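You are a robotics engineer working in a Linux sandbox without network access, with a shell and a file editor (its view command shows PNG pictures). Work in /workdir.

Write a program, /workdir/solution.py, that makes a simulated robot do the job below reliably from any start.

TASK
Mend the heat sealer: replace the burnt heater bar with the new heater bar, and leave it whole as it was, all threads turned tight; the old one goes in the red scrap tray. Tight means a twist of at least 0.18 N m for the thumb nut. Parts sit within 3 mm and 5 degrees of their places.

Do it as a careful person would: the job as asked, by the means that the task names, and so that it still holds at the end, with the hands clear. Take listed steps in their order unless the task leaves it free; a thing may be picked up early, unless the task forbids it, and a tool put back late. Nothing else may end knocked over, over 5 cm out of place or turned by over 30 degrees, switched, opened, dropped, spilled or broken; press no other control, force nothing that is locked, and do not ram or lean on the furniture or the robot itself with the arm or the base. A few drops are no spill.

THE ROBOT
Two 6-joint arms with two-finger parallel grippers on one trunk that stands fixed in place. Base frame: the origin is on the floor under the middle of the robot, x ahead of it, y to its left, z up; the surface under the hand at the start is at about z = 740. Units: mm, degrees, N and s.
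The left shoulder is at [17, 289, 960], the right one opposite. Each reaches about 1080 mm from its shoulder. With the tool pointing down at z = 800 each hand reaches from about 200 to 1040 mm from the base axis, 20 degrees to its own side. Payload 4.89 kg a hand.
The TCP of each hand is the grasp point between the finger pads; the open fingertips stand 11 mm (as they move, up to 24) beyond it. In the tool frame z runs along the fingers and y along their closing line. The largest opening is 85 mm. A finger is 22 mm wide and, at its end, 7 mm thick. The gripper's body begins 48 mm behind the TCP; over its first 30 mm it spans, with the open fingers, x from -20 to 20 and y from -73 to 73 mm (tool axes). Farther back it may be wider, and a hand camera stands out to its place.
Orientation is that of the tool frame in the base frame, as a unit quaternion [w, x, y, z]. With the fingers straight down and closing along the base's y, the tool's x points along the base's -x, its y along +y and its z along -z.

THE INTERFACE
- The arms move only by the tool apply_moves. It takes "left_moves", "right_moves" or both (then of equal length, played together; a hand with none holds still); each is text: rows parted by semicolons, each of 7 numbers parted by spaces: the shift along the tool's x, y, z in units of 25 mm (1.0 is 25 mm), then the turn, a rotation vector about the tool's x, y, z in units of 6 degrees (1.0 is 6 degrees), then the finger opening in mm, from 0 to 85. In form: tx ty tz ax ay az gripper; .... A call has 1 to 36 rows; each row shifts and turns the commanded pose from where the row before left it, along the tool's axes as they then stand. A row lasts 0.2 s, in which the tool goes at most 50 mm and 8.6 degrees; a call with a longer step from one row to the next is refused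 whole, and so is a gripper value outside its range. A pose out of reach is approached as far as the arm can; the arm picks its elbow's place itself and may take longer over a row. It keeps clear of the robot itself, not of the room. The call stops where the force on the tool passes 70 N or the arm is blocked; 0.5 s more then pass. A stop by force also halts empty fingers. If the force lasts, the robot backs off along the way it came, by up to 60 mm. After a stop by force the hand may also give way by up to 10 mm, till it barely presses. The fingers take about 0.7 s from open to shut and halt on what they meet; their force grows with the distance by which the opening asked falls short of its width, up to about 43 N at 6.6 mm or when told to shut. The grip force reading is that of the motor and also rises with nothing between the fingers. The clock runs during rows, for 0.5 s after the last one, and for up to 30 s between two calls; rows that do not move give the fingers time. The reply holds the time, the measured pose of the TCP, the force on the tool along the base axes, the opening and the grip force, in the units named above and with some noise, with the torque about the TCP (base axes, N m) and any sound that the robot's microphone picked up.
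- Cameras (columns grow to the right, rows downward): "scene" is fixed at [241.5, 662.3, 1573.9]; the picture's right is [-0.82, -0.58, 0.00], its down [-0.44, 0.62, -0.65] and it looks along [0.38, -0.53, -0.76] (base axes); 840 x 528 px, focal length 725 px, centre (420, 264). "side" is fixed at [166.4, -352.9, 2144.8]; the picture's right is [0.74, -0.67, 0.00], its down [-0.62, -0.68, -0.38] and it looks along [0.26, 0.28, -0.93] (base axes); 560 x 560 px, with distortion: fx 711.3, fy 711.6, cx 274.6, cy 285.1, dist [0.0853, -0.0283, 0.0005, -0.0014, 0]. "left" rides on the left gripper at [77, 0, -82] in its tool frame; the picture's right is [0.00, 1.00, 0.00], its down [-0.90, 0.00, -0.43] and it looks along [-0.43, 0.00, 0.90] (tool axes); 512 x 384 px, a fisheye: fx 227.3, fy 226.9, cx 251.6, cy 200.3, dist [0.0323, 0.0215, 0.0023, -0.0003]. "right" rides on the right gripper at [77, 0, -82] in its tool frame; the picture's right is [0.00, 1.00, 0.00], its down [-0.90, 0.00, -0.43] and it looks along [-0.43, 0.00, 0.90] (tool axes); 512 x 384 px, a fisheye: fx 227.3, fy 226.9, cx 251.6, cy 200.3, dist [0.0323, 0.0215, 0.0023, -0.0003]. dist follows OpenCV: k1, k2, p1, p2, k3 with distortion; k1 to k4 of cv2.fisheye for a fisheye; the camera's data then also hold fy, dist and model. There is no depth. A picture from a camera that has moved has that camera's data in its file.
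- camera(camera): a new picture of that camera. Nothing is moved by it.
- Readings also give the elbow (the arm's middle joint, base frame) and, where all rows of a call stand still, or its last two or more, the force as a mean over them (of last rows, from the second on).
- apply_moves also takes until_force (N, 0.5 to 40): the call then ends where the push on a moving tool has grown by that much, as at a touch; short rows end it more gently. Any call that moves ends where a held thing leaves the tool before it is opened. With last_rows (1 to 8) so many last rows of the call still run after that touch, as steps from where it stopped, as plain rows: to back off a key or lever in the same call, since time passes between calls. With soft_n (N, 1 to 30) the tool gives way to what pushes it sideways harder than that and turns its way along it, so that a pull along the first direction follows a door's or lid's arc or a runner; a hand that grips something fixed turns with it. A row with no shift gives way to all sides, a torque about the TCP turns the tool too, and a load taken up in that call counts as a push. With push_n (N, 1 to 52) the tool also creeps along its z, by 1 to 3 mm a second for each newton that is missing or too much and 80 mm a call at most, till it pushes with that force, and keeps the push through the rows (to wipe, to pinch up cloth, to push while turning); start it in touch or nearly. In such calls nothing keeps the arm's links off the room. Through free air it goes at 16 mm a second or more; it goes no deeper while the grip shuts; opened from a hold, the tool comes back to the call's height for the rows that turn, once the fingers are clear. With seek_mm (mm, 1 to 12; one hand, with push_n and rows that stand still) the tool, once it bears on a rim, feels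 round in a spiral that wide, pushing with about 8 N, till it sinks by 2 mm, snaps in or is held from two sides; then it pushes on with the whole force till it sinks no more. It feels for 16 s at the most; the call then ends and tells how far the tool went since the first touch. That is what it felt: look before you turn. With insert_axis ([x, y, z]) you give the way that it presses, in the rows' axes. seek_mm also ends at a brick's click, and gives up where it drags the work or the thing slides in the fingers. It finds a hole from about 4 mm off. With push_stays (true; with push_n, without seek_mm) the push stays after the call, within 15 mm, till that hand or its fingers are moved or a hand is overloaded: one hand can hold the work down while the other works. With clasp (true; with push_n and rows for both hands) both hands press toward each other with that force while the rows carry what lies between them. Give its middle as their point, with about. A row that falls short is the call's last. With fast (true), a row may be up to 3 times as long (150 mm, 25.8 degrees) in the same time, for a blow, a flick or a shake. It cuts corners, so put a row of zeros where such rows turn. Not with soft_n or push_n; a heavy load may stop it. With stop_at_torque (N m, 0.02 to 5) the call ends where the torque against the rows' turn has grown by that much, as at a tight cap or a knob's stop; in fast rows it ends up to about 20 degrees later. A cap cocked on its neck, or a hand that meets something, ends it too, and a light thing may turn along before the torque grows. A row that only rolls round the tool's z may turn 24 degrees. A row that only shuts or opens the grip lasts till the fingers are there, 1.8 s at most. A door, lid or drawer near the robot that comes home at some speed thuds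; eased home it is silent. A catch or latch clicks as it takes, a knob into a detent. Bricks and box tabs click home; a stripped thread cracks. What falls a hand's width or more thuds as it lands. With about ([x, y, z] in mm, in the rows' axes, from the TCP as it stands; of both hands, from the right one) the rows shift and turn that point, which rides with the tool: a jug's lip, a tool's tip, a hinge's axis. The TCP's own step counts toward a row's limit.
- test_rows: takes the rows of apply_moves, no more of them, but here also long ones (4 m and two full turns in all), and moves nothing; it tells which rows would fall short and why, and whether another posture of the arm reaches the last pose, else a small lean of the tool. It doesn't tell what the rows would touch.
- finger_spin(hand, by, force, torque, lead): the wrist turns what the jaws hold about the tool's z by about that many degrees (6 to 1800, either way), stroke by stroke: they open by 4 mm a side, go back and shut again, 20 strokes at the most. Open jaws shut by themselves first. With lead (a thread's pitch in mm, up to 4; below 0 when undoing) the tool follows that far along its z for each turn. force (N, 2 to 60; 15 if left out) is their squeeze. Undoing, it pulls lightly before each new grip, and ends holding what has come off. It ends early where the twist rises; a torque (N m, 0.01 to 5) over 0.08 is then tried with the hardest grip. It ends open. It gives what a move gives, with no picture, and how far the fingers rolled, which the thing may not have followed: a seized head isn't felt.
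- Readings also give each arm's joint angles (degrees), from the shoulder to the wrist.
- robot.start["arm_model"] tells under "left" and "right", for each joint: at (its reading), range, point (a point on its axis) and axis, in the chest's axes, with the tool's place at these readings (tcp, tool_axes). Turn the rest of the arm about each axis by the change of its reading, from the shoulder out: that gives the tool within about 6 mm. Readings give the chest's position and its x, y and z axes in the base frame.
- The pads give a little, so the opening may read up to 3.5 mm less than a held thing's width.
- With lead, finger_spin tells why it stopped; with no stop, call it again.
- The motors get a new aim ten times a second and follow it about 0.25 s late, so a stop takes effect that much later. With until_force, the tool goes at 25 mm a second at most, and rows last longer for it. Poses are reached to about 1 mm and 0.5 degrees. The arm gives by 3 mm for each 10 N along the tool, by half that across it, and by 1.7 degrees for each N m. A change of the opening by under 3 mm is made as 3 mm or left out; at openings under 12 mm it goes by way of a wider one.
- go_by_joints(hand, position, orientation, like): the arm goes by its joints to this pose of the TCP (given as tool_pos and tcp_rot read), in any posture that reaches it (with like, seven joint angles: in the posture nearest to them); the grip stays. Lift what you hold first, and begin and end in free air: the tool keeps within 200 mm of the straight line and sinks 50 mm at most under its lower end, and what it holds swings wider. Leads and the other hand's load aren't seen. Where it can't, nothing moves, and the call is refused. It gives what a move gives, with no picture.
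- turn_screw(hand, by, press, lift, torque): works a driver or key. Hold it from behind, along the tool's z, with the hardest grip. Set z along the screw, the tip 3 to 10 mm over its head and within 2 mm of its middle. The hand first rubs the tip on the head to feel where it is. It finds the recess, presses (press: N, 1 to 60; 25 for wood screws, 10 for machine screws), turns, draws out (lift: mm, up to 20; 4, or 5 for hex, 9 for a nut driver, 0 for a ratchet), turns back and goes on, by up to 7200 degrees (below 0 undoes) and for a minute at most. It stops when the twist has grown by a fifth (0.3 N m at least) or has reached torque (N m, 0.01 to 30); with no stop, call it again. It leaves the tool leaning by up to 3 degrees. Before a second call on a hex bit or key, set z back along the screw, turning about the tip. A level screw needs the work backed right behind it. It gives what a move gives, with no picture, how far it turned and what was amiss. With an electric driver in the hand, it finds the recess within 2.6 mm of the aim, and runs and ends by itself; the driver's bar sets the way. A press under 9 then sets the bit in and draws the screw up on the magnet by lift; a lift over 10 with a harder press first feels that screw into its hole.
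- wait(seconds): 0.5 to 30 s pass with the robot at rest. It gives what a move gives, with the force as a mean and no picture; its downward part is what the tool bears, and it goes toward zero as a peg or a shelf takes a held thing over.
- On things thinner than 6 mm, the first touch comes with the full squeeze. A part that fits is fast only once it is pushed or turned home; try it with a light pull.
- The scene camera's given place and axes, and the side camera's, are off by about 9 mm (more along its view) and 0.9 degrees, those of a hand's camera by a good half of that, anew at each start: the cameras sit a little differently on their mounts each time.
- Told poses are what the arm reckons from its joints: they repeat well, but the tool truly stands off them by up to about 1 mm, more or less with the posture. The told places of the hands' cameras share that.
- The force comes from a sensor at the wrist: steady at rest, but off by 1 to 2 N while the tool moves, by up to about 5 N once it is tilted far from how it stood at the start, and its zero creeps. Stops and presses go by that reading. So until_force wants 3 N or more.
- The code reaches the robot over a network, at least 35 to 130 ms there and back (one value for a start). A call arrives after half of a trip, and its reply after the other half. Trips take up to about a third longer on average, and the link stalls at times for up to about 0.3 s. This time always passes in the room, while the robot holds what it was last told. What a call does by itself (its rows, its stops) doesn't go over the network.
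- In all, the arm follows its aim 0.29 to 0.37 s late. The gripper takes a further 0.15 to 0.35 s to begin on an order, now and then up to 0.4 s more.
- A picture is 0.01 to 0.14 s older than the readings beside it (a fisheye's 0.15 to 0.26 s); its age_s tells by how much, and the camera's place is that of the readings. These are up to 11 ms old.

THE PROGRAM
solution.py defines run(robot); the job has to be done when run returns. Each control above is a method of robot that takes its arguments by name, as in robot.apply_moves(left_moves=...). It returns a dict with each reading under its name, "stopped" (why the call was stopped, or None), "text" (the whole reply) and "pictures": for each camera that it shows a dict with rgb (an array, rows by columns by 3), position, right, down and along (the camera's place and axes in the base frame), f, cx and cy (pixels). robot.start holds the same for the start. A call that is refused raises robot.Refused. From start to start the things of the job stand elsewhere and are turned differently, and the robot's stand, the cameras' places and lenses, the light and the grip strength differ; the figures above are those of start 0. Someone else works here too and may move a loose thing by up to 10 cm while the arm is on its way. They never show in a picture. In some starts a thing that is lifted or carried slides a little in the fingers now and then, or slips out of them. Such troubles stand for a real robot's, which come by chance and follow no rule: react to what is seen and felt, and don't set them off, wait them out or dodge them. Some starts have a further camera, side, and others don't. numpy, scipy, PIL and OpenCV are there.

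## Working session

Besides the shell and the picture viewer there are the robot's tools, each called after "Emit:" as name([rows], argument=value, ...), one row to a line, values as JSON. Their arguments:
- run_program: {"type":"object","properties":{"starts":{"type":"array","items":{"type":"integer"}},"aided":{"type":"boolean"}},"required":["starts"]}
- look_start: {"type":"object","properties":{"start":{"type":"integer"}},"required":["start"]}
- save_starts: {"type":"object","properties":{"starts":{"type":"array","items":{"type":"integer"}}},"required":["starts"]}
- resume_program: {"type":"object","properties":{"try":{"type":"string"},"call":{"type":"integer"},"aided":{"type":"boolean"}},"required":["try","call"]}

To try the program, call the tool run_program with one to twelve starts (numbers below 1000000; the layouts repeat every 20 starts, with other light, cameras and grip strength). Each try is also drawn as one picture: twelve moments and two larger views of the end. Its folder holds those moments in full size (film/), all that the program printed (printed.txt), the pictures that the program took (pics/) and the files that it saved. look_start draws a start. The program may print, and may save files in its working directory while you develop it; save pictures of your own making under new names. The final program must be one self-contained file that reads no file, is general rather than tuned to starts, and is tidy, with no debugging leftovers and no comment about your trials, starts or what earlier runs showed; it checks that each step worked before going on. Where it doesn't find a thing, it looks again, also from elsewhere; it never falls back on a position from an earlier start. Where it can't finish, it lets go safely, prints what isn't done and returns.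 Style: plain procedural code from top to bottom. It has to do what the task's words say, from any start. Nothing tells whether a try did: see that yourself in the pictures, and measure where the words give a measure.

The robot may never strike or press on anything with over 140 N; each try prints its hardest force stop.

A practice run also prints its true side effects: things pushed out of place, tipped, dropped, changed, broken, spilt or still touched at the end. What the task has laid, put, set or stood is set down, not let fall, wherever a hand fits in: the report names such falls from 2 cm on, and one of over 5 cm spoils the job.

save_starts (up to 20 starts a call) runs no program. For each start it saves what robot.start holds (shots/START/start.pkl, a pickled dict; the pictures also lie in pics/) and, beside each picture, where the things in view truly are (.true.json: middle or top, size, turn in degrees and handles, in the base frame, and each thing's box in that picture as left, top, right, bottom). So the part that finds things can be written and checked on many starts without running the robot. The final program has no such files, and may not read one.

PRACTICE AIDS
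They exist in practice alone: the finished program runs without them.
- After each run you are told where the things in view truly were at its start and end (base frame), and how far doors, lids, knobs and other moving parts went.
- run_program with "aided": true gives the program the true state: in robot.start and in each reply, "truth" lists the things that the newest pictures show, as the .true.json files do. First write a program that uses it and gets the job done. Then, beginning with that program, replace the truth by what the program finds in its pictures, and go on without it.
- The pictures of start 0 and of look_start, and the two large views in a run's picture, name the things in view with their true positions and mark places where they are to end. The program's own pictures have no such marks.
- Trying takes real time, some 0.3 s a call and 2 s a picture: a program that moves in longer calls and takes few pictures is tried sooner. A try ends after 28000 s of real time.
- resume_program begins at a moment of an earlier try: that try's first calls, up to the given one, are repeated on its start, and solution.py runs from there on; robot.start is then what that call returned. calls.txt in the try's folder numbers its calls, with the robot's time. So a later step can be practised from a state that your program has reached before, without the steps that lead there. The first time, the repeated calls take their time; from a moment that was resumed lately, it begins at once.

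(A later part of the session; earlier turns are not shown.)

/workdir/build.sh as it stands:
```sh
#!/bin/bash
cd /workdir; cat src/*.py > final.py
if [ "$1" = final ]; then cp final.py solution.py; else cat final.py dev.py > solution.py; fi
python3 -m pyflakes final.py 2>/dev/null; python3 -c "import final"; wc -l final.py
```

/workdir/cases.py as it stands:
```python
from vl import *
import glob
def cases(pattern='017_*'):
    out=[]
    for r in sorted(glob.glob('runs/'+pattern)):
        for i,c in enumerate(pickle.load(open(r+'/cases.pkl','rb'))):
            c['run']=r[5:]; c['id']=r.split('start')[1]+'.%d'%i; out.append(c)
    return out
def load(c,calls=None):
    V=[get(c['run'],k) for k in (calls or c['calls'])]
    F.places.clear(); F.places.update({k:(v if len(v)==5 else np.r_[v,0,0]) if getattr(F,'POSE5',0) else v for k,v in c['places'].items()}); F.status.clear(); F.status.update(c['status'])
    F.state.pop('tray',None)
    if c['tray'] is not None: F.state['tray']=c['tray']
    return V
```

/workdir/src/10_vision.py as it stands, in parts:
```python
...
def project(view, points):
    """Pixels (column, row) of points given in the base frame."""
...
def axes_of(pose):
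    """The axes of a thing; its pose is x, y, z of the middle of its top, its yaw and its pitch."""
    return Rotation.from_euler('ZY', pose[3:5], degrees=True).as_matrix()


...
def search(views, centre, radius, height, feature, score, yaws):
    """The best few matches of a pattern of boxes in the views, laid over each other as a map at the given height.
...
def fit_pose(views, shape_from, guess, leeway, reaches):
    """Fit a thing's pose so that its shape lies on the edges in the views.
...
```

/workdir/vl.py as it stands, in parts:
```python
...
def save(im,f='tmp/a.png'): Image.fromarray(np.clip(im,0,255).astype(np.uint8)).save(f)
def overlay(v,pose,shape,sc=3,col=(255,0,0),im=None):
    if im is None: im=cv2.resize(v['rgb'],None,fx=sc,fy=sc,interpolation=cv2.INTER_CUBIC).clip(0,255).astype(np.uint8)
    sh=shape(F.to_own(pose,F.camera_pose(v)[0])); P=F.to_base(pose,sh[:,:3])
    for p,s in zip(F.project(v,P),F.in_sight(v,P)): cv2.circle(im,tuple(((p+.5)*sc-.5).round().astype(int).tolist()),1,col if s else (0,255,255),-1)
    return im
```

Emit:
run_program(starts=[21,22,26,27,28,33,34,35])

```text
start 21: the program ran to its end; ended at 984 s after 452 calls; force stops 0; side effects: none; picture: runs/018_start21/film.png
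truly, at the start (base frame, mm): new heater bar middle [596.0, -235.0, 746.0], turned -63.0 degrees; jaw cover middle [530.0, -50.0, 803.0], turned -90.0 degrees; thumb nut middle [445.0, -50.0, 818.0], turned -90.0 degrees; thumb nut middle [615.0, -50.0, 818.0], turned -90.0 degrees; red scrap tray top [540.0, 210.0, 744.0], turned -90.0 degrees; heat sealer arm middle [776.0, -50.0, 986.0], turned to 120.0 degrees (shut 0.0, open 120.0); red scrap tray middle [540.0, 210.0, 755.0], turned -90.0 degrees; returned heat sealer middle [557.0, -50.0, 801.0], turned -90.0 degrees; leaflet middle [907.0, 339.0, 873.0], turned -97.0 degrees
truly, at the end (base frame, mm): new heater bar middle [529.0, -50.0, 802.0], turned -90.0 degrees; jaw cover middle [529.0, -50.0, 803.0], turned -90.0 degrees; thumb nut middle [444.0, -50.0, 818.0], turned -163.0 degrees; thumb nut middle [614.0, -50.0, 818.0], turned -159.0 degrees; burnt heater bar middle [543.0, 209.0, 750.0], turned -90.0 degrees; red scrap tray top [540.0, 210.0, 744.0], turned -90.0 degrees
truly, parts that move: heat sealer arm turns from 0 (shut) to 120 (open) degrees: 120 at the start, 120 to 120 on the way, 120 at the end
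The sealer is mended.

start 22: the program ran to its end; ended at 1041 s after 488 calls; force stops 0; side effects: none; picture: runs/018_start22/film.png
truly, at the start (base frame, mm): new heater bar middle [602.0, -211.0, 746.0], turned 28.0 degrees; jaw cover middle [530.0, -50.0, 803.0], turned -90.0 degrees; thumb nut middle [445.0, -50.0, 818.0], turned -90.0 degrees; thumb nut middle [615.0, -50.0, 818.0], turned -90.0 degrees; red scrap tray top [540.0, 210.0, 744.0], turned -90.0 degrees; returned heat sealer middle [558.0, -50.0, 801.0], turned -90.0 degrees; heat sealer arm middle [776.0, -50.0, 986.0], turned to 120.0 degrees (shut 0.0, open 120.0); red scrap tray middle [540.0, 210.0, 755.0], turned -90.0 degrees
truly, at the end (base frame, mm): new heater bar middle [530.0, -51.0, 802.0], turned 90.0 degrees; jaw cover middle [529.0, -51.0, 803.0], turned -90.0 degrees; thumb nut middle [445.0, -51.0, 818.0], turned -159.0 degrees; thumb nut middle [615.0, -51.0, 818.0], turned 15.0 degrees; burnt heater bar middle [543.0, 211.0, 750.0], turned -90.0 degrees; red scrap tray top [540.0, 210.0, 744.0], turned -90.0 degrees
truly, parts that move: heat sealer arm turns from 0 (shut) to 120 (open) degrees: 120 at the start, 120 to 120 on the way, 120 at the end
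Setback: the fingers met something on their way to the new bar.
The sealer is mended.

start 26: the program ran to its end; ended at 949 s after 454 calls; force stops 0; side effects: none; picture: runs/018_start26/film.png
truly, at the start (base frame, mm): new heater bar middle [552.0, -104.0, 746.0], turned 35.0 degrees; jaw cover middle [530.0, 50.0, 803.0], turned -90.0 degrees; thumb nut middle [445.0, 50.0, 818.0], turned -90.0 degrees; thumb nut middle [615.0, 50.0, 818.0], turned -90.0 degrees; red scrap tray top [540.0, 310.0, 744.0], turned -90.0 degrees; red scrap tray middle [540.0, 310.0, 755.0], turned -90.0 degrees; heat sealer arm middle [776.0, 50.0, 986.0], turned to 120.0 degrees (shut 0.0, open 120.0); returned heat sealer middle [558.0, 50.0, 801.0], turned -90.0 degrees; leaflet middle [868.0, 410.0, 873.0], turned -99.0 degrees
truly, at the end (base frame, mm): new heater bar middle [530.0, 49.0, 802.0], turned 90.0 degrees; jaw cover middle [530.0, 49.0, 803.0], turned -90.0 degrees; thumb nut middle [445.0, 49.0, 818.0], turned -145.0 degrees; thumb nut middle [615.0, 49.0, 818.0], turned -166.0 degrees; burnt heater bar middle [545.0, 311.0, 750.0], turned -90.0 degrees; red scrap tray top [540.0, 310.0, 744.0], turned -90.0 degrees
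truly, parts that move: heat sealer arm turns from 0 (shut) to 120 (open) degrees: 120 at the start, 120 to 120 on the way, 120 at the end
The sealer is mended.

start 27: the program ran to its end; ended at 898 s after 443 calls; force stops 0; side effects: none; picture: runs/018_start27/film.png
truly, at the start (base frame, mm): new heater bar middle [510.0, -278.0, 746.0], turned -174.0 degrees; jaw cover middle [580.0, -50.0, 803.0], turned -90.0 degrees; thumb nut middle [495.0, -50.0, 818.0], turned -90.0 degrees; thumb nut middle [665.0, -50.0, 818.0], turned -90.0 degrees; red scrap tray top [590.0, 210.0, 744.0], turned -90.0 degrees; red scrap tray middle [590.0, 210.0, 755.0], turned -90.0 degrees; heat sealer arm middle [826.0, -50.0, 986.0], turned to 120.0 degrees (shut 0.0, open 120.0); returned heat sealer middle [608.0, -50.0, 801.0], turned -90.0 degrees
truly, at the end (base frame, mm): new heater bar middle [510.0, -278.0, 746.0], turned -174.0 degrees; jaw cover middle [659.0, -195.0, 747.0], turned -90.0 degrees; thumb nut middle [495.0, -22.0, 804.0], turned -90.0 degrees; thumb nut middle [665.0, -23.0, 804.0], turned -88.0 degrees; burnt heater bar middle [592.0, 210.0, 750.0], turned -90.0 degrees; red scrap tray top [590.0, 210.0, 744.0], turned -90.0 degrees
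truly, parts that move: heat sealer arm turns from 0 (shut) to 120 (open) degrees: 120 at the start, 120 to 120 on the way, 120 at the end
Setback: the burnt bar was not found.
Setback: the burnt bar was not found.
Setback: the burnt bar was not found.
Setback: the burnt bar was not found.
Setback: the burnt bar was not found.
Setback: the burnt bar was not found.
Not finished: 6 attempts failed. The parts are left so: {'near nut': 'laid aside', 'far nut': 'laid aside', 'cover': 'laid aside', 'burnt bar': 'loose', 'new bar': 'loose'}.

start 28: the program ran to its end; ended at 935 s after 456 calls; force stops 0; side effects: none; picture: runs/018_start28/film.png
truly, at the start (base frame, mm): new heater bar middle [478.0, -194.0, 746.0], turned 102.0 degrees; jaw cover middle [530.0, 0.0, 803.0], turned -90.0 degrees; thumb nut middle [445.0, 0.0, 818.0], turned -90.0 degrees; thumb nut middle [615.0, 0.0, 818.0], turned -90.0 degrees; red scrap tray top [540.0, 260.0, 744.0], turned -90.0 degrees; red scrap tray middle [540.0, 260.0, 755.0], turned -90.0 degrees; heat sealer arm middle [776.0, 0.0, 986.0], turned to 120.0 degrees (shut 0.0, open 120.0); leaflet middle [834.0, 428.0, 873.0], turned -90.0 degrees; returned heat sealer middle [558.0, 0.0, 801.0], turned -90.0 degrees
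truly, at the end (base frame, mm): new heater bar middle [530.0, 0.0, 802.0], turned 90.0 degrees; jaw cover middle [530.0, 0.0, 803.0], turned -90.0 degrees; thumb nut middle [445.0, 0.0, 818.0], turned -19.0 degrees; thumb nut middle [615.0, 0.0, 818.0], turned -161.0 degrees; burnt heater bar middle [543.0, 260.0, 750.0], turned -90.0 degrees; red scrap tray top [540.0, 260.0, 744.0], turned -90.0 degrees
truly, parts that move: heat sealer arm turns from 0 (shut) to 120 (open) degrees: 120 at the start, 120 to 120 on the way, 120 at the end
The sealer is mended.

start 33: the program ran to its end; ended at 990 s after 456 calls; force stops 0; side effects: none; picture: runs/018_start33/film.png
truly, at the start (base frame, mm): new heater bar middle [569.0, -225.0, 746.0], turned -171.0 degrees; jaw cover middle [580.0, 0.0, 803.0], turned -90.0 degrees; thumb nut middle [495.0, 0.0, 818.0], turned -90.0 degrees; thumb nut middle [665.0, 0.0, 818.0], turned -90.0 degrees; burnt heater bar middle [580.0, 0.0, 802.0], turned -90.0 degrees; red scrap tray top [590.0, 260.0, 744.0], turned -90.0 degrees; heat sealer arm middle [826.0, 0.0, 986.0], turned to 120.0 degrees (shut 0.0, open 120.0); returned heat sealer middle [608.0, 0.0, 801.0], turned -90.0 degrees; red scrap tray middle [590.0, 260.0, 755.0], turned -90.0 degrees; leaflet middle [879.0, 381.0, 873.0], turned -89.0 degrees
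truly, at the end (base frame, mm): new heater bar middle [580.0, 0.0, 802.0], turned -90.0 degrees; jaw cover middle [579.0, 0.0, 803.0], turned -90.0 degrees; thumb nut middle [495.0, -1.0, 818.0], turned -159.0 degrees; thumb nut middle [665.0, 0.0, 818.0], turned 20.0 degrees; burnt heater bar middle [594.0, 258.0, 750.0], turned -90.0 degrees; red scrap tray top [590.0, 260.0, 744.0], turned -90.0 degrees
truly, parts that move: heat sealer arm turns from 0 (shut) to 120 (open) degrees: 120 at the start, 120 to 120 on the way, 120 at the end
The sealer is mended.

start 34: the program ran to its end; ended at 1003 s after 462 calls; force stops 0; side effects: none; picture: runs/018_start34/film.png
truly, at the start (base frame, mm): new heater bar middle [537.0, -112.0, 746.0], turned -83.0 degrees; jaw cover middle [430.0, 0.0, 803.0], turned -90.0 degrees; thumb nut middle [345.0, 0.0, 818.0], turned -90.0 degrees; thumb nut middle [515.0, 0.0, 818.0], turned -90.0 degrees; burnt heater bar middle [430.0, 0.0, 802.0], turned -90.0 degrees; red scrap tray top [440.0, 260.0, 744.0], turned -90.0 degrees; heat sealer arm middle [676.0, 0.0, 986.0], turned to 120.0 degrees (shut 0.0, open 120.0); red scrap tray middle [440.0, 260.0, 755.0], turned -90.0 degrees; leaflet middle [765.0, 317.0, 873.0], turned -90.0 degrees; returned heat sealer middle [458.0, 0.0, 801.0], turned -90.0 degrees; taped carton middle [850.0, -550.0, 810.0], turned -93.0 degrees
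truly, at the end (base frame, mm): new heater bar middle [429.0, -1.0, 802.0], turned -90.0 degrees; jaw cover middle [430.0, -1.0, 803.0], turned -90.0 degrees; thumb nut middle [345.0, -1.0, 818.0], turned -159.0 degrees; thumb nut middle [515.0, -1.0, 818.0], turned -161.0 degrees; burnt heater bar middle [443.0, 260.0, 750.0], turned -90.0 degrees; red scrap tray top [440.0, 260.0, 744.0], turned -90.0 degrees; red scrap tray middle [440.0, 260.0, 755.0], turned -90.0 degrees
truly, parts that move: heat sealer arm turns from 0 (shut) to 120 (open) degrees: 120 at the start, 120 to 120 on the way, 120 at the end
The sealer is mended.

start 35: the program ran to its end; ended at 1708 s after 908 calls; force stops 0; side effects: none; picture: runs/018_start35/film.png
truly, at the start (base frame, mm): new heater bar middle [417.0, -154.0, 746.0], turned 174.0 degrees; jaw cover middle [580.0, -100.0, 803.0], turned -90.0 degrees; thumb nut middle [495.0, -100.0, 818.0], turned -90.0 degrees; thumb nut middle [665.0, -100.0, 818.0], turned -90.0 degrees; red scrap tray top [590.0, 160.0, 744.0], turned -90.0 degrees; red scrap tray middle [590.0, 160.0, 755.0], turned -90.0 degrees; returned heat sealer middle [607.0, -100.0, 801.0], turned -90.0 degrees; heat sealer arm middle [826.0, -100.0, 986.0], turned to 120.0 degrees (shut 0.0, open 120.0)
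truly, at the end (base frame, mm): new heater bar middle [417.0, -154.0, 746.0], turned 174.0 degrees; jaw cover middle [581.0, -229.0, 747.0], turned -89.0 degrees; thumb nut middle [495.0, -72.0, 804.0], turned -89.0 degrees; thumb nut middle [664.0, -70.0, 804.0], turned -90.0 degrees; burnt heater bar middle [589.0, 46.0, 748.0], turned 97.0 degrees; red scrap tray top [590.0, 162.0, 744.0], turned -90.0 degrees
truly, parts that move: heat sealer arm turns from 0 (shut) to 120 (open) degrees: 120 at the start, 120 to 120 on the way, 120 at the end
Setback: the burnt bar slipped out of the fingers.
Setback: the burnt bar was not reached.
Setback: the fingers did not close on the burnt bar.
Setback: the fingers did not close on the burnt bar.
Setback: the burnt bar was not reached.
Setback: the burnt bar was not reached.
Not finished: 6 attempts failed. The parts are left so: {'near nut': 'laid aside', 'far nut': 'laid aside', 'cover': 'laid aside', 'burnt bar': 'loose', 'new bar': 'loose'}.
```

```bash
cd /workdir && ls runs/018_start27 runs/018_start27/pics | head -80; ls runs/018_start35/pics | wc -l; grep -n camera runs/018_start35/calls.txt | head -40
```

```text
runs/018_start27:
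calls.txt
film
film.png
pics
printed.txt
solution.py

runs/018_start27/pics:
000_left.json
000_left.png
000_right.json
000_right.png
000_scene.json
000_scene.png
000_side.json
000_side.png
004_right.json
004_right.png
006_right.json
006_right.png
009_right.json
009_right.png
012_right.json
012_right.png
014_right.json
014_right.png
024_right.json
024_right.png
028_right.json
028_right.png
121_right.json
121_right.png
204_right.json
204_right.png
207_right.json
207_right.png
222_left.json
222_left.png
224_left.json
224_left.png
226_left.json
226_left.png
228_left.json
228_left.png
230_left.json
230_left.png
234_left.json
234_left.png
237_left.json
237_left.png
240_left.json
240_left.png
254_left.json
254_left.png
257_left.json
257_left.png
260_left.json
260_left.png
262_left.json
262_left.png
264_left.json
264_left.png
266_left.json
266_left.png
268_left.json
268_left.png
270_left.json
270_left.png
272_left.json
272_left.png
275_left.json
275_left.png
277_left.json
277_left.png
279_left.json
279_left.png
281_left.json
281_left.png
284_left.json
662
3:3 7.3 s camera
5:5 9.5 s camera
7:7 12.7 s camera
9:9 17.8 s camera
11:11 21.0 s camera
18:18 38.0 s camera
21:21 44.3 s camera
94:94 199.5 s camera
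167:167 356.3 s camera
170:170 361.8 s camera
183:183 393.0 s camera
185:185 395.5 s camera
187:187 398.6 s camera
189:189 403.8 s camera
191:191 406.9 s camera
194:194 411.9 s camera
197:197 414.9 s camera
200:200 420.9 s camera
209:209 437.8 s camera
212:212 440.8 s camera
215:215 446.4 s camera
218:218 451.9 s camera
220:220 455.3 s camera
222:222 459.4 s camera
224:224 462.6 s camera
226:226 465.7 s camera
228:228 469.3 s camera
230:230 472.2 s camera
232:232 477.8 s camera
234:234 481.9 s camera
237:237 488.2 s camera
240:240 493.1 s camera
242:242 496.1 s camera
244:244 499.7 s camera
246:246 503.2 s camera
248:248 506.5 s camera
250:250 510.1 s camera
253:253 516.4 s camera
256:256 521.3 s camera
258:258 524.3 s camera
```

View /workdir/runs/018_start35/film.png

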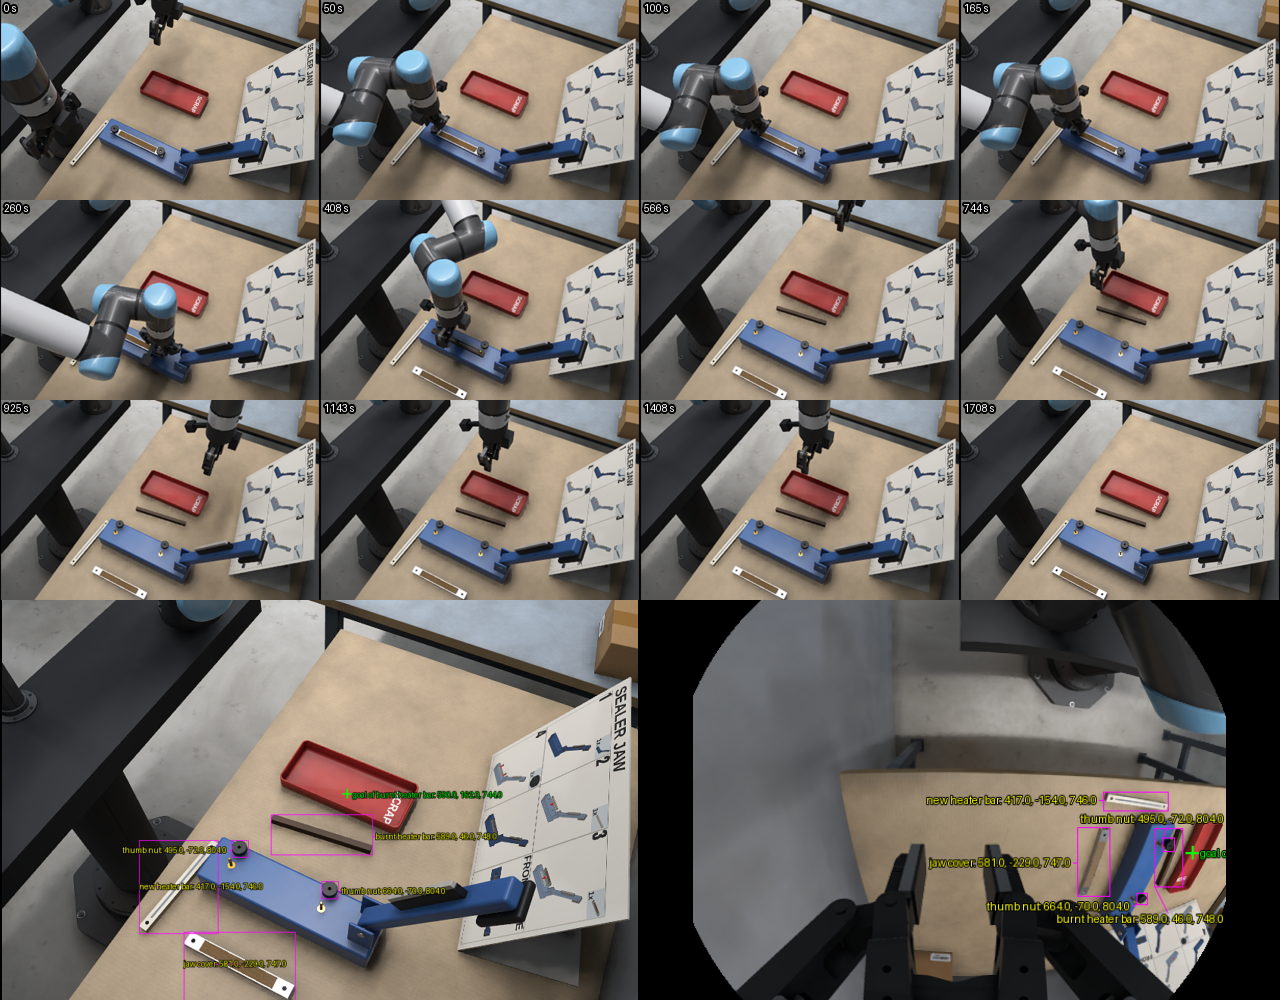

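```bash
cd /workdir && python3 -c "
from PIL import Image
ims=[Image.open('runs/018_start27/pics/%s_left.png'%k) for k in (254,257,260,262)]+[Image.open('runs/018_start35/pics/%03d_left.png'%k) for k in (250,253)] if 0 else None
import glob
a=sorted(glob.glob('runs/018_start27/pics/*_left.png')); print(a[8:16])
b=sorted(glob.glob('runs/018_start35/pics/*_left.png')); print(b[8:16])
ims=[Image.open(f) for f in a[9:12]+b[9:12]]
M=Image.new('RGB',(512*3,384*2))
for i,im in enumerate(ims): M.paste(im,(i%3*512,i//3*384))
M.save('tmp/a.png')"; cat exp_drop2.py; cat runs/018_start27/pics/257_left.json
```

```text
['runs/018_start27/pics/240_left.png', 'runs/018_start27/pics/254_left.png', 'runs/018_start27/pics/257_left.png', 'runs/018_start27/pics/260_left.png', 'runs/018_start27/pics/262_left.png', 'runs/018_start27/pics/264_left.png', 'runs/018_start27/pics/266_left.png', 'runs/018_start27/pics/268_left.png']
['runs/018_start35/pics/240_left.png', 'runs/018_start35/pics/250_left.png', 'runs/018_start35/pics/253_left.png', 'runs/018_start35/pics/256_left.png', 'runs/018_start35/pics/259_left.png', 'runs/018_start35/pics/262_left.png', 'runs/018_start35/pics/264_left.png', 'runs/018_start35/pics/266_left.png']

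KEY = {'cover': 'jaw', 'burnt bar': 'burnt', 'new bar': 'new hea', 'near nut': 'thumb', 'far nut': 'thumb'}
CASES = []
def survey(hand, part):
    grip(hand, 85); found = None; calls = []
    for i, place in enumerate(vantages(part) + lookouts(hand)[:3]):
        if i >= 4 and found: break
        travel(hand, place, state['sealer'][3])
        r = state['robot'].camera(camera=hand); calls.append(CALLS[0])
        T = [t for t in r['truth'] if t['name'].startswith(KEY[part]) and 'centre' in t and not (part in NUTS and is_another(part, np.array(t['centre'])))]
        if T: found = min(T, key=lambda t: np.linalg.norm(np.array(t['centre']) - place_of(part)))
    if found and part in NUTS and found['centre'][2] > 700:
        grip(hand, 60)
        for yaw in (-90, 0, 90):
            travel(hand, np.array(found['centre']) + 100 * UP, yaw); state['robot'].camera(camera=hand); calls.append(CALLS[0])
    CASES.append(dict(part=part, calls=calls, truth=found, places={k: v.copy() for k, v in places.items()}, status=dict(status), tray=state.get('tray')))
    pickle.dump(CASES, open('cases.pkl', 'wb'))
    return found
def drops(hand, part, rng, count):
    for n in range(count):
        side = SIDE[hand]; x0 = rng.uniform(-40, 40); y0 = 170
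        a, b = [x0, side * y0, CARRY], [-8, 0, CARRY]
        if side > 0: a, b = b, [10, 200, CARRY]
        yaw0 = rng.choice([0, 0, 60, -60]) if part == 'new bar' else 0
        travel(hand, to_base(state['sealer'], a), yaw0)
        rows = rows_to(hand, to_base(state['sealer'], b), pointing_down(0), step=24) + still_rows(hand, 4)
        k = int(rng.integers(3, 9)) if side < 0 else int(rng.integers(0, 4))
        if part in NUTS: k = int(rng.integers(1, 4))
        arms[hand]['holds'] = None
        rows = rows[:k] + [r[:6] + [WIDTH[part] + 10] for r in rows[k:k + 3]]
        arms[hand]['opening'] = WIDTH[part] + 10
        play(hand, rows + still_rows(hand, 8), touching=True)
        p = arms[hand]['place'] = tool_pose(hand)[0]; arms[hand]['axes'] = tool_pose(hand)[1]
        note(part, 'fallen', np.r_[p[:2], ground_under(p) + HEIGHT[part]])
        t = survey(hand, part)
        if t is None or t['centre'][2] < 700:
            print(part, 'LOST'); return
        c = np.array(t['centre']); own = to_own(state['sealer'], c)
        msg = '%s k%d (%.0f %.0f %.0f) t%d y%d h%d' % (part[:5], k, *own, t['tilt'], t['yaw'] % 180 - 90, t['foot_top_z'][1] - t['foot_top_z'][0])
        if n == count - 1 and part in NUTS: print(msg); note(part, 'loose', c); return
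        for attempt in range(3):
            pose = np.r_[c[:2], max(c[2] + 6, ground_under(c) + HEIGHT[part]), t['yaw'] + 90, 0]
            place, yaw, room = plan_grip(part, pose)
            if room < 1 and own[2] < -35:
                pose[2] = t['foot_top_z'][1]
                try: drag_clear(hand, part, pose); msg += ' drag'
                except Setback as s: msg += ' nodrag'
            else:
                grip(hand, 42); travel(hand, place + 40 * UP, yaw)
                floor = state['sealer'][2] + 13 + FINGERTIP if abs(own[1]) < 25 and own[2] > 8 and 'fitted' in (status['burnt bar'], status['new bar']) else 0
                hit = lower(hand, max(c[2] + 15, floor, ground_under(c) + HOLD), force=6, step=3.0)
                if hit: go(hand, arms[hand]['place'] + 2 * UP)
                grip(hand, 0); w = reading(hand, 'grip_width'); msg += ' hit%d w%.0f' % (hit, w)
                if w > 8:
                    stuck = play(hand, rise_rows(hand, 40, 3.0), until_force=10)
                    if not stuck and reading(hand, 'grip_width') > 8:
                        arms[hand]['holds'] = part; msg += '>%.0f' % reading(hand, 'grip_width'); break
                    msg += ' stuck' if stuck else ' lost'
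                grip(hand, 42); go(hand, arms[hand]['place'] + 30 * UP)
            t = survey(hand, part)
            if t is None: break
            c = np.array(t['centre']); own = to_own(state['sealer'], c); msg += ' (%.0f %.0f %.0f) t%d' % (*own, t['tilt'])
        print(msg)
        if not arms[hand]['holds']:
            note(part, 'loose', c); return
    if part == 'burnt bar':
        set_down(hand, np.r_[state['tray'][:2], 744], 0); let_go(hand, 'scrapped')
    else: lay_aside(hand)
def _run(robot):
    begin(robot); h = 'right'; rng = np.random.default_rng(int(abs(robot.start['right_tool_pos'][0] * 10)))
    persist(h, bring_in, first_guesses(robot.start['pictures']))
    persist(h, find_part, 'new bar')
    for part in NUTS: persist(h, take_off, part)
    def stage(hand, part, count):
        try:
            if part not in NUTS: find_free_places(hand)
            fetch(hand, part); drops(hand, part, rng, count)
        except Setback as s: print('!', s); arms[hand]['holds'] = None; grip(hand, 45); go(hand, arms[hand]['place'] + 40 * UP)
    stage(h, 'cover', 4)
    persist('left', bring_in, [state['sealer']]); find_tray('left')
    stage('left', 'burnt bar', 2)
    persist(h, bring_in, [state['sealer']])
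    stage(h, 'new bar', 3)
    for nut in NUTS: stage(h, nut, 2)
{"position": [556.9, 209.5, 1037.7], "right": [-0.0115, 0.9999, -0.0015], "down": [0.9045, 0.011, 0.4262], "along": [0.4262, 0.0035, -0.9046], "f": 227.3, "cx": 251.6, "cy": 200.3, "fy": 226.9, "dist": [0.0323, 0.0215, 0.0023, -0.0003], "model": "fisheye", "age_s": 0.208}
```

View /workdir/tmp/a.png

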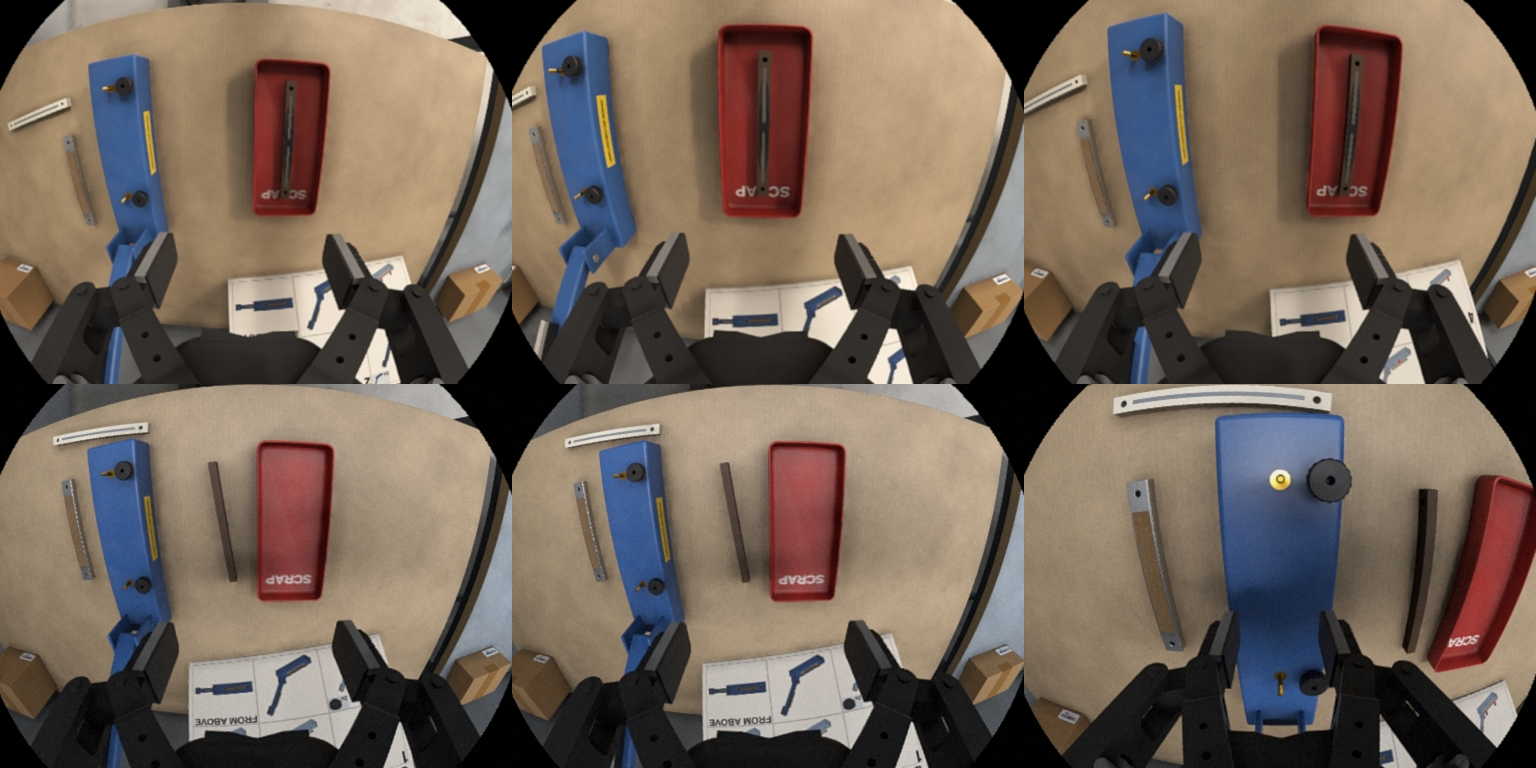

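```bash
cd /workdir && cat t18.py; python3 - <<'E'
from cases import *
for c in cases():
    t=c['truth']
    if t and c['part'] in F.NUTS: print(c['id'],c['part'],t['tilt'],t['yaw'],t['centre'],t['foot_top_z'],len(c['calls']))
E
```

```text
from vl import *
import glob,sys
R=[]
for r in sorted(glob.glob('runs/016_*')+glob.glob('runs/014_start[2579]')):
    run=r[5:]; seen=set()
    for c,d in views(run).items():
        if d['mounts'].get(d['hand']) is None or not d['truth']: continue
        V=get(run,c); F.places.clear(); F.state.pop('tray',None); own=F.to_own(F.state['sealer'],V['tool_place'])
        key=tuple((own/10).round())
        if key in seen or V['opening']<30: continue
        seen.add(key)
        for t in tr(V,'thumb'):
            ce=np.array(t['centre']); top=ce+[0,0,8.5]
            ring=top+20*np.array([[1,0,0],[-1,0,0],[0,1,0],[0,-1,0]])
            if t['tilt']>3 or ce[2]>810 or not F.in_sight(V,ring).all() or np.linalg.norm(ce[:2]-V['tool_place'][:2])>200: continue
            G=F.candidates(V,'near nut',ce,120,F.darkness,F.nut_score,[0])
            fits=[F.fit_pose([V],F.nut_shape,g,[5,5,0,0,0],(7,4,2)) for g in G]
            others=[np.array(o['centre'][:2]) for o in tr(V,'thumb')]
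            good=[f for f in fits if np.linalg.norm(f[0][:2]-ce[:2])<4]; bad=[f for f in fits if min(np.linalg.norm(f[0][:2]-o) for o in others)>15]
            g=max([f[1] for f in good],default=0); b=max([f[1] for f in bad],default=0); dist=np.linalg.norm(V['place']-top)
            R.append([dist,ce[2]>790,g,b])
            if g<.65 or b>.5: print(run,c,'own',own.round(),'nut',F.to_own(F.state['sealer'],ce).round(),'d %.0f good %.2f bad %.2f'%(dist,g,b))
R=np.array(R)
for deck in (0,1):
  for m in (R[:,0]<200,R[:,0]>=200):
    m=m&(R[:,1]==deck)
    if m.any(): print(deck,m.sum(),np.percentile(R[m,2],[0,10,50]),np.percentile(R[m,3],[50,90,100]))
1.15 near nut 180 177.0 [533.0, -117.0, 748.0] [740.0, 757.0] 7
1.16 near nut 0 -84.0 [532.0, -107.0, 748.0] [740.0, 757.0] 7
1.17 far nut 42 38.0 [463.0, -117.0, 751.0] [733.0, 768.0] 7
11.4 near nut 180 173.0 [539.0, -59.0, 748.0] [740.0, 757.0] 7
13.16 near nut 90 80.0 [558.0, -58.0, 753.0] [735.0, 771.0] 7
13.17 near nut 90 81.0 [556.0, -69.0, 753.0] [737.0, 768.0] 7
13.18 near nut 90 -106.0 [599.0, -57.0, 753.0] [739.0, 767.0] 7
13.19 far nut 180 131.0 [577.0, -56.0, 748.0] [740.0, 757.0] 7
2.12 near nut 180 100.0 [481.0, -225.0, 762.0] [753.0, 770.0] 7
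2.13 near nut 180 33.0 [526.0, -147.0, 748.0] [740.0, 757.0] 7
6.15 near nut 0 0.0 [545.0, -63.0, 748.0] [740.0, 757.0] 7
6.16 near nut 180 95.0 [540.0, -87.0, 748.0] [740.0, 757.0] 7
6.17 far nut 180 99.0 [445.0, -145.0, 748.0] [740.0, 757.0] 7
6.18 far nut 180 26.0 [545.0, -33.0, 760.0] [752.0, 769.0] 7
7.10 far nut 0 -1.0 [577.0, -126.0, 748.0] [740.0, 757.0] 7
7.11 far nut 0 -14.0 [595.0, -156.0, 756.0] [747.0, 764.0] 7
8.13 near nut 180 3.0 [508.0, -262.0, 748.0] [740.0, 757.0] 7
8.14 near nut 123 -113.0 [540.0, -56.0, 755.0] [737.0, 773.0] 7
8.15 far nut 29 179.0 [549.0, -136.0, 751.0] [736.0, 765.0] 7
8.16 far nut 43 86.0 [546.0, -116.0, 764.0] [746.0, 782.0] 7
```

```bash
cd /workdir && ./build.sh >/dev/null; cat > t21.py <<'E'
from cases import *
import sys
def resting(head,yaw,tilt,ground):
    t=np.radians(tilt); up=F.axes_of([0,0,0,yaw,tilt])[:,2]
    h=max(r*np.sin(t)-z*np.cos(t) for r,a,b in F.NUT_BODY for z in (a,b))
    return np.r_[head[:2]+5.35*up[:2],ground+h,yaw,tilt]
ims=[]
for c in cases():
    t=c['truth']
    if not(t and c['part'] in F.NUTS): continue
    V=load(c,c['calls'][-3:]); ce=np.array(t['centre'])
    M=F.search(V,ce,40,752,F.darkness,F.nut_score,[0]); s,r=M[0]
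    out=[]
    for VV in (V[1:2],V):
        R=[]
        for tilt in (0,42,90,180):
            fits=[F.fit_pose(VV,F.nut_shape,resting(r,y,tilt,740),[5,5,1,20*(tilt%180>0),0],(7,4,2)) for y in (range(0,360,45) if tilt%180 else [0])]
            R.append(max(fits,key=lambda f:f[1]))
        out.append(' '.join('%.2f'%f[1] for f in R)+' ->%d y%d'%tuple(max(R,key=lambda f:f[1])[0][[4,3]]))
    print(c['id'],'t%d y%d z%d'%(t['tilt'],t['yaw'],ce[2]),'s%.2f'%s,(r[:2]-ce[:2]).round(),' | '.join(out))
    best=max(R,key=lambda f:f[1])[0]; row=[]
    for v in V:
        im=overlay(v,best,F.nut_shape,2); p=(F.project(v,ce)*2).astype(int); row.append(im[p[1]-60:p[1]+60,p[0]-60:p[0]+60])
    ims.append(np.hstack(row))
save(np.vstack([np.hstack(ims[i:i+4]) for i in range(0,20,4)]))
E
python3 t21.py
```

```text
1.15 t180 y177 z748 s0.58 [6. 8.] 0.24 0.28 0.26 0.18 ->42 y216 | 0.14 0.38 0.20 0.18 ->42 y-8
1.16 t0 y-84 z748 s0.54 [6. 2.] 0.66 0.61 0.43 0.19 ->0 y0 | 0.45 0.22 0.35 0.10 ->0 y0
1.17 t42 y38 z751 s0.81 [ 4. 10.] 0.24 0.30 0.33 0.15 ->90 y123 | 0.13 0.43 0.32 0.10 ->42 y187
11.4 t180 y173 z748 s1.06 [-2.  2.] 0.00 0.67 0.48 0.25 ->42 y56 | 0.12 0.31 0.35 0.55 ->180 y0
13.16 t90 y80 z753 s0.72 [4. 2.] 0.12 0.53 0.74 0.12 ->90 y168 | 0.25 0.32 0.31 0.27 ->42 y322
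13.17 t90 y81 z753 s0.54 [2. 8.] 0.08 0.50 0.57 0.38 ->90 y-38 | 0.12 0.24 0.26 0.17 ->90 y90
13.18 t90 y-106 z753 s0.55 [8. 8.] 0.00 0.49 0.42 0.30 ->42 y300 | 0.04 0.26 0.17 0.21 ->42 y173
13.19 t180 y131 z748 s0.97 [18.  0.] 0.06 0.34 0.49 0.12 ->90 y7 | 0.27 0.23 0.28 0.22 ->90 y208
2.12 t180 y100 z762 s0.80 [ 4. -8.] 0.31 0.86 0.52 0.18 ->42 y264 | 0.33 0.31 0.34 0.41 ->180 y0
2.13 t180 y33 z748 s1.03 [ 2. -4.] 0.19 0.86 0.48 1.00 ->180 y0 | 0.21 0.73 0.36 0.98 ->180 y0
6.15 t0 y0 z748 s0.81 [ 2. -4.] 0.95 0.73 0.41 0.25 ->0 y0 | 0.88 0.52 0.35 0.23 ->0 y0
6.16 t180 y95 z748 s0.95 [ 2. -4.] 0.25 0.73 0.48 1.00 ->180 y0 | 0.23 0.31 0.36 0.98 ->180 y0
6.17 t180 y99 z748 s0.87 [ 2. -4.] 0.25 0.86 0.48 1.00 ->180 y0 | 0.23 0.73 0.36 1.00 ->180 y0
6.18 t180 y26 z760 s0.76 [ 2. -6.] 0.12 1.00 0.48 0.88 ->42 y100 | 0.21 0.31 0.38 0.39 ->180 y0
7.10 t0 y-1 z748 s1.00 [ 24. -30.] 0.83 0.62 0.50 0.00 ->0 y0 | 0.86 0.52 0.45 0.08 ->0 y0
7.11 t0 y-14 z756 s0.88 [ 4. -2.] 0.95 0.86 0.43 0.25 ->0 y0 | 0.83 0.25 0.35 0.21 ->0 y0
8.13 t180 y3 z748 s1.02 [ 2. -2.] 0.25 0.70 0.48 1.00 ->180 y0 | 0.21 0.67 0.38 1.00 ->180 y0
8.14 t123 y-113 z755 s0.87 [4. 2.] 0.38 0.77 0.52 0.31 ->42 y85 | 0.25 0.41 0.38 0.15 ->42 y326
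8.15 t29 y179 z751 s1.27 [ 2. -4.] 0.25 0.89 0.50 0.12 ->42 y276 | 0.19 0.63 0.42 0.19 ->42 y274
8.16 t43 y86 z764 s0.93 [2. 0.] 0.25 0.82 0.49 0.00 ->42 y155 | 0.21 0.87 0.37 0.17 ->42 y160
```

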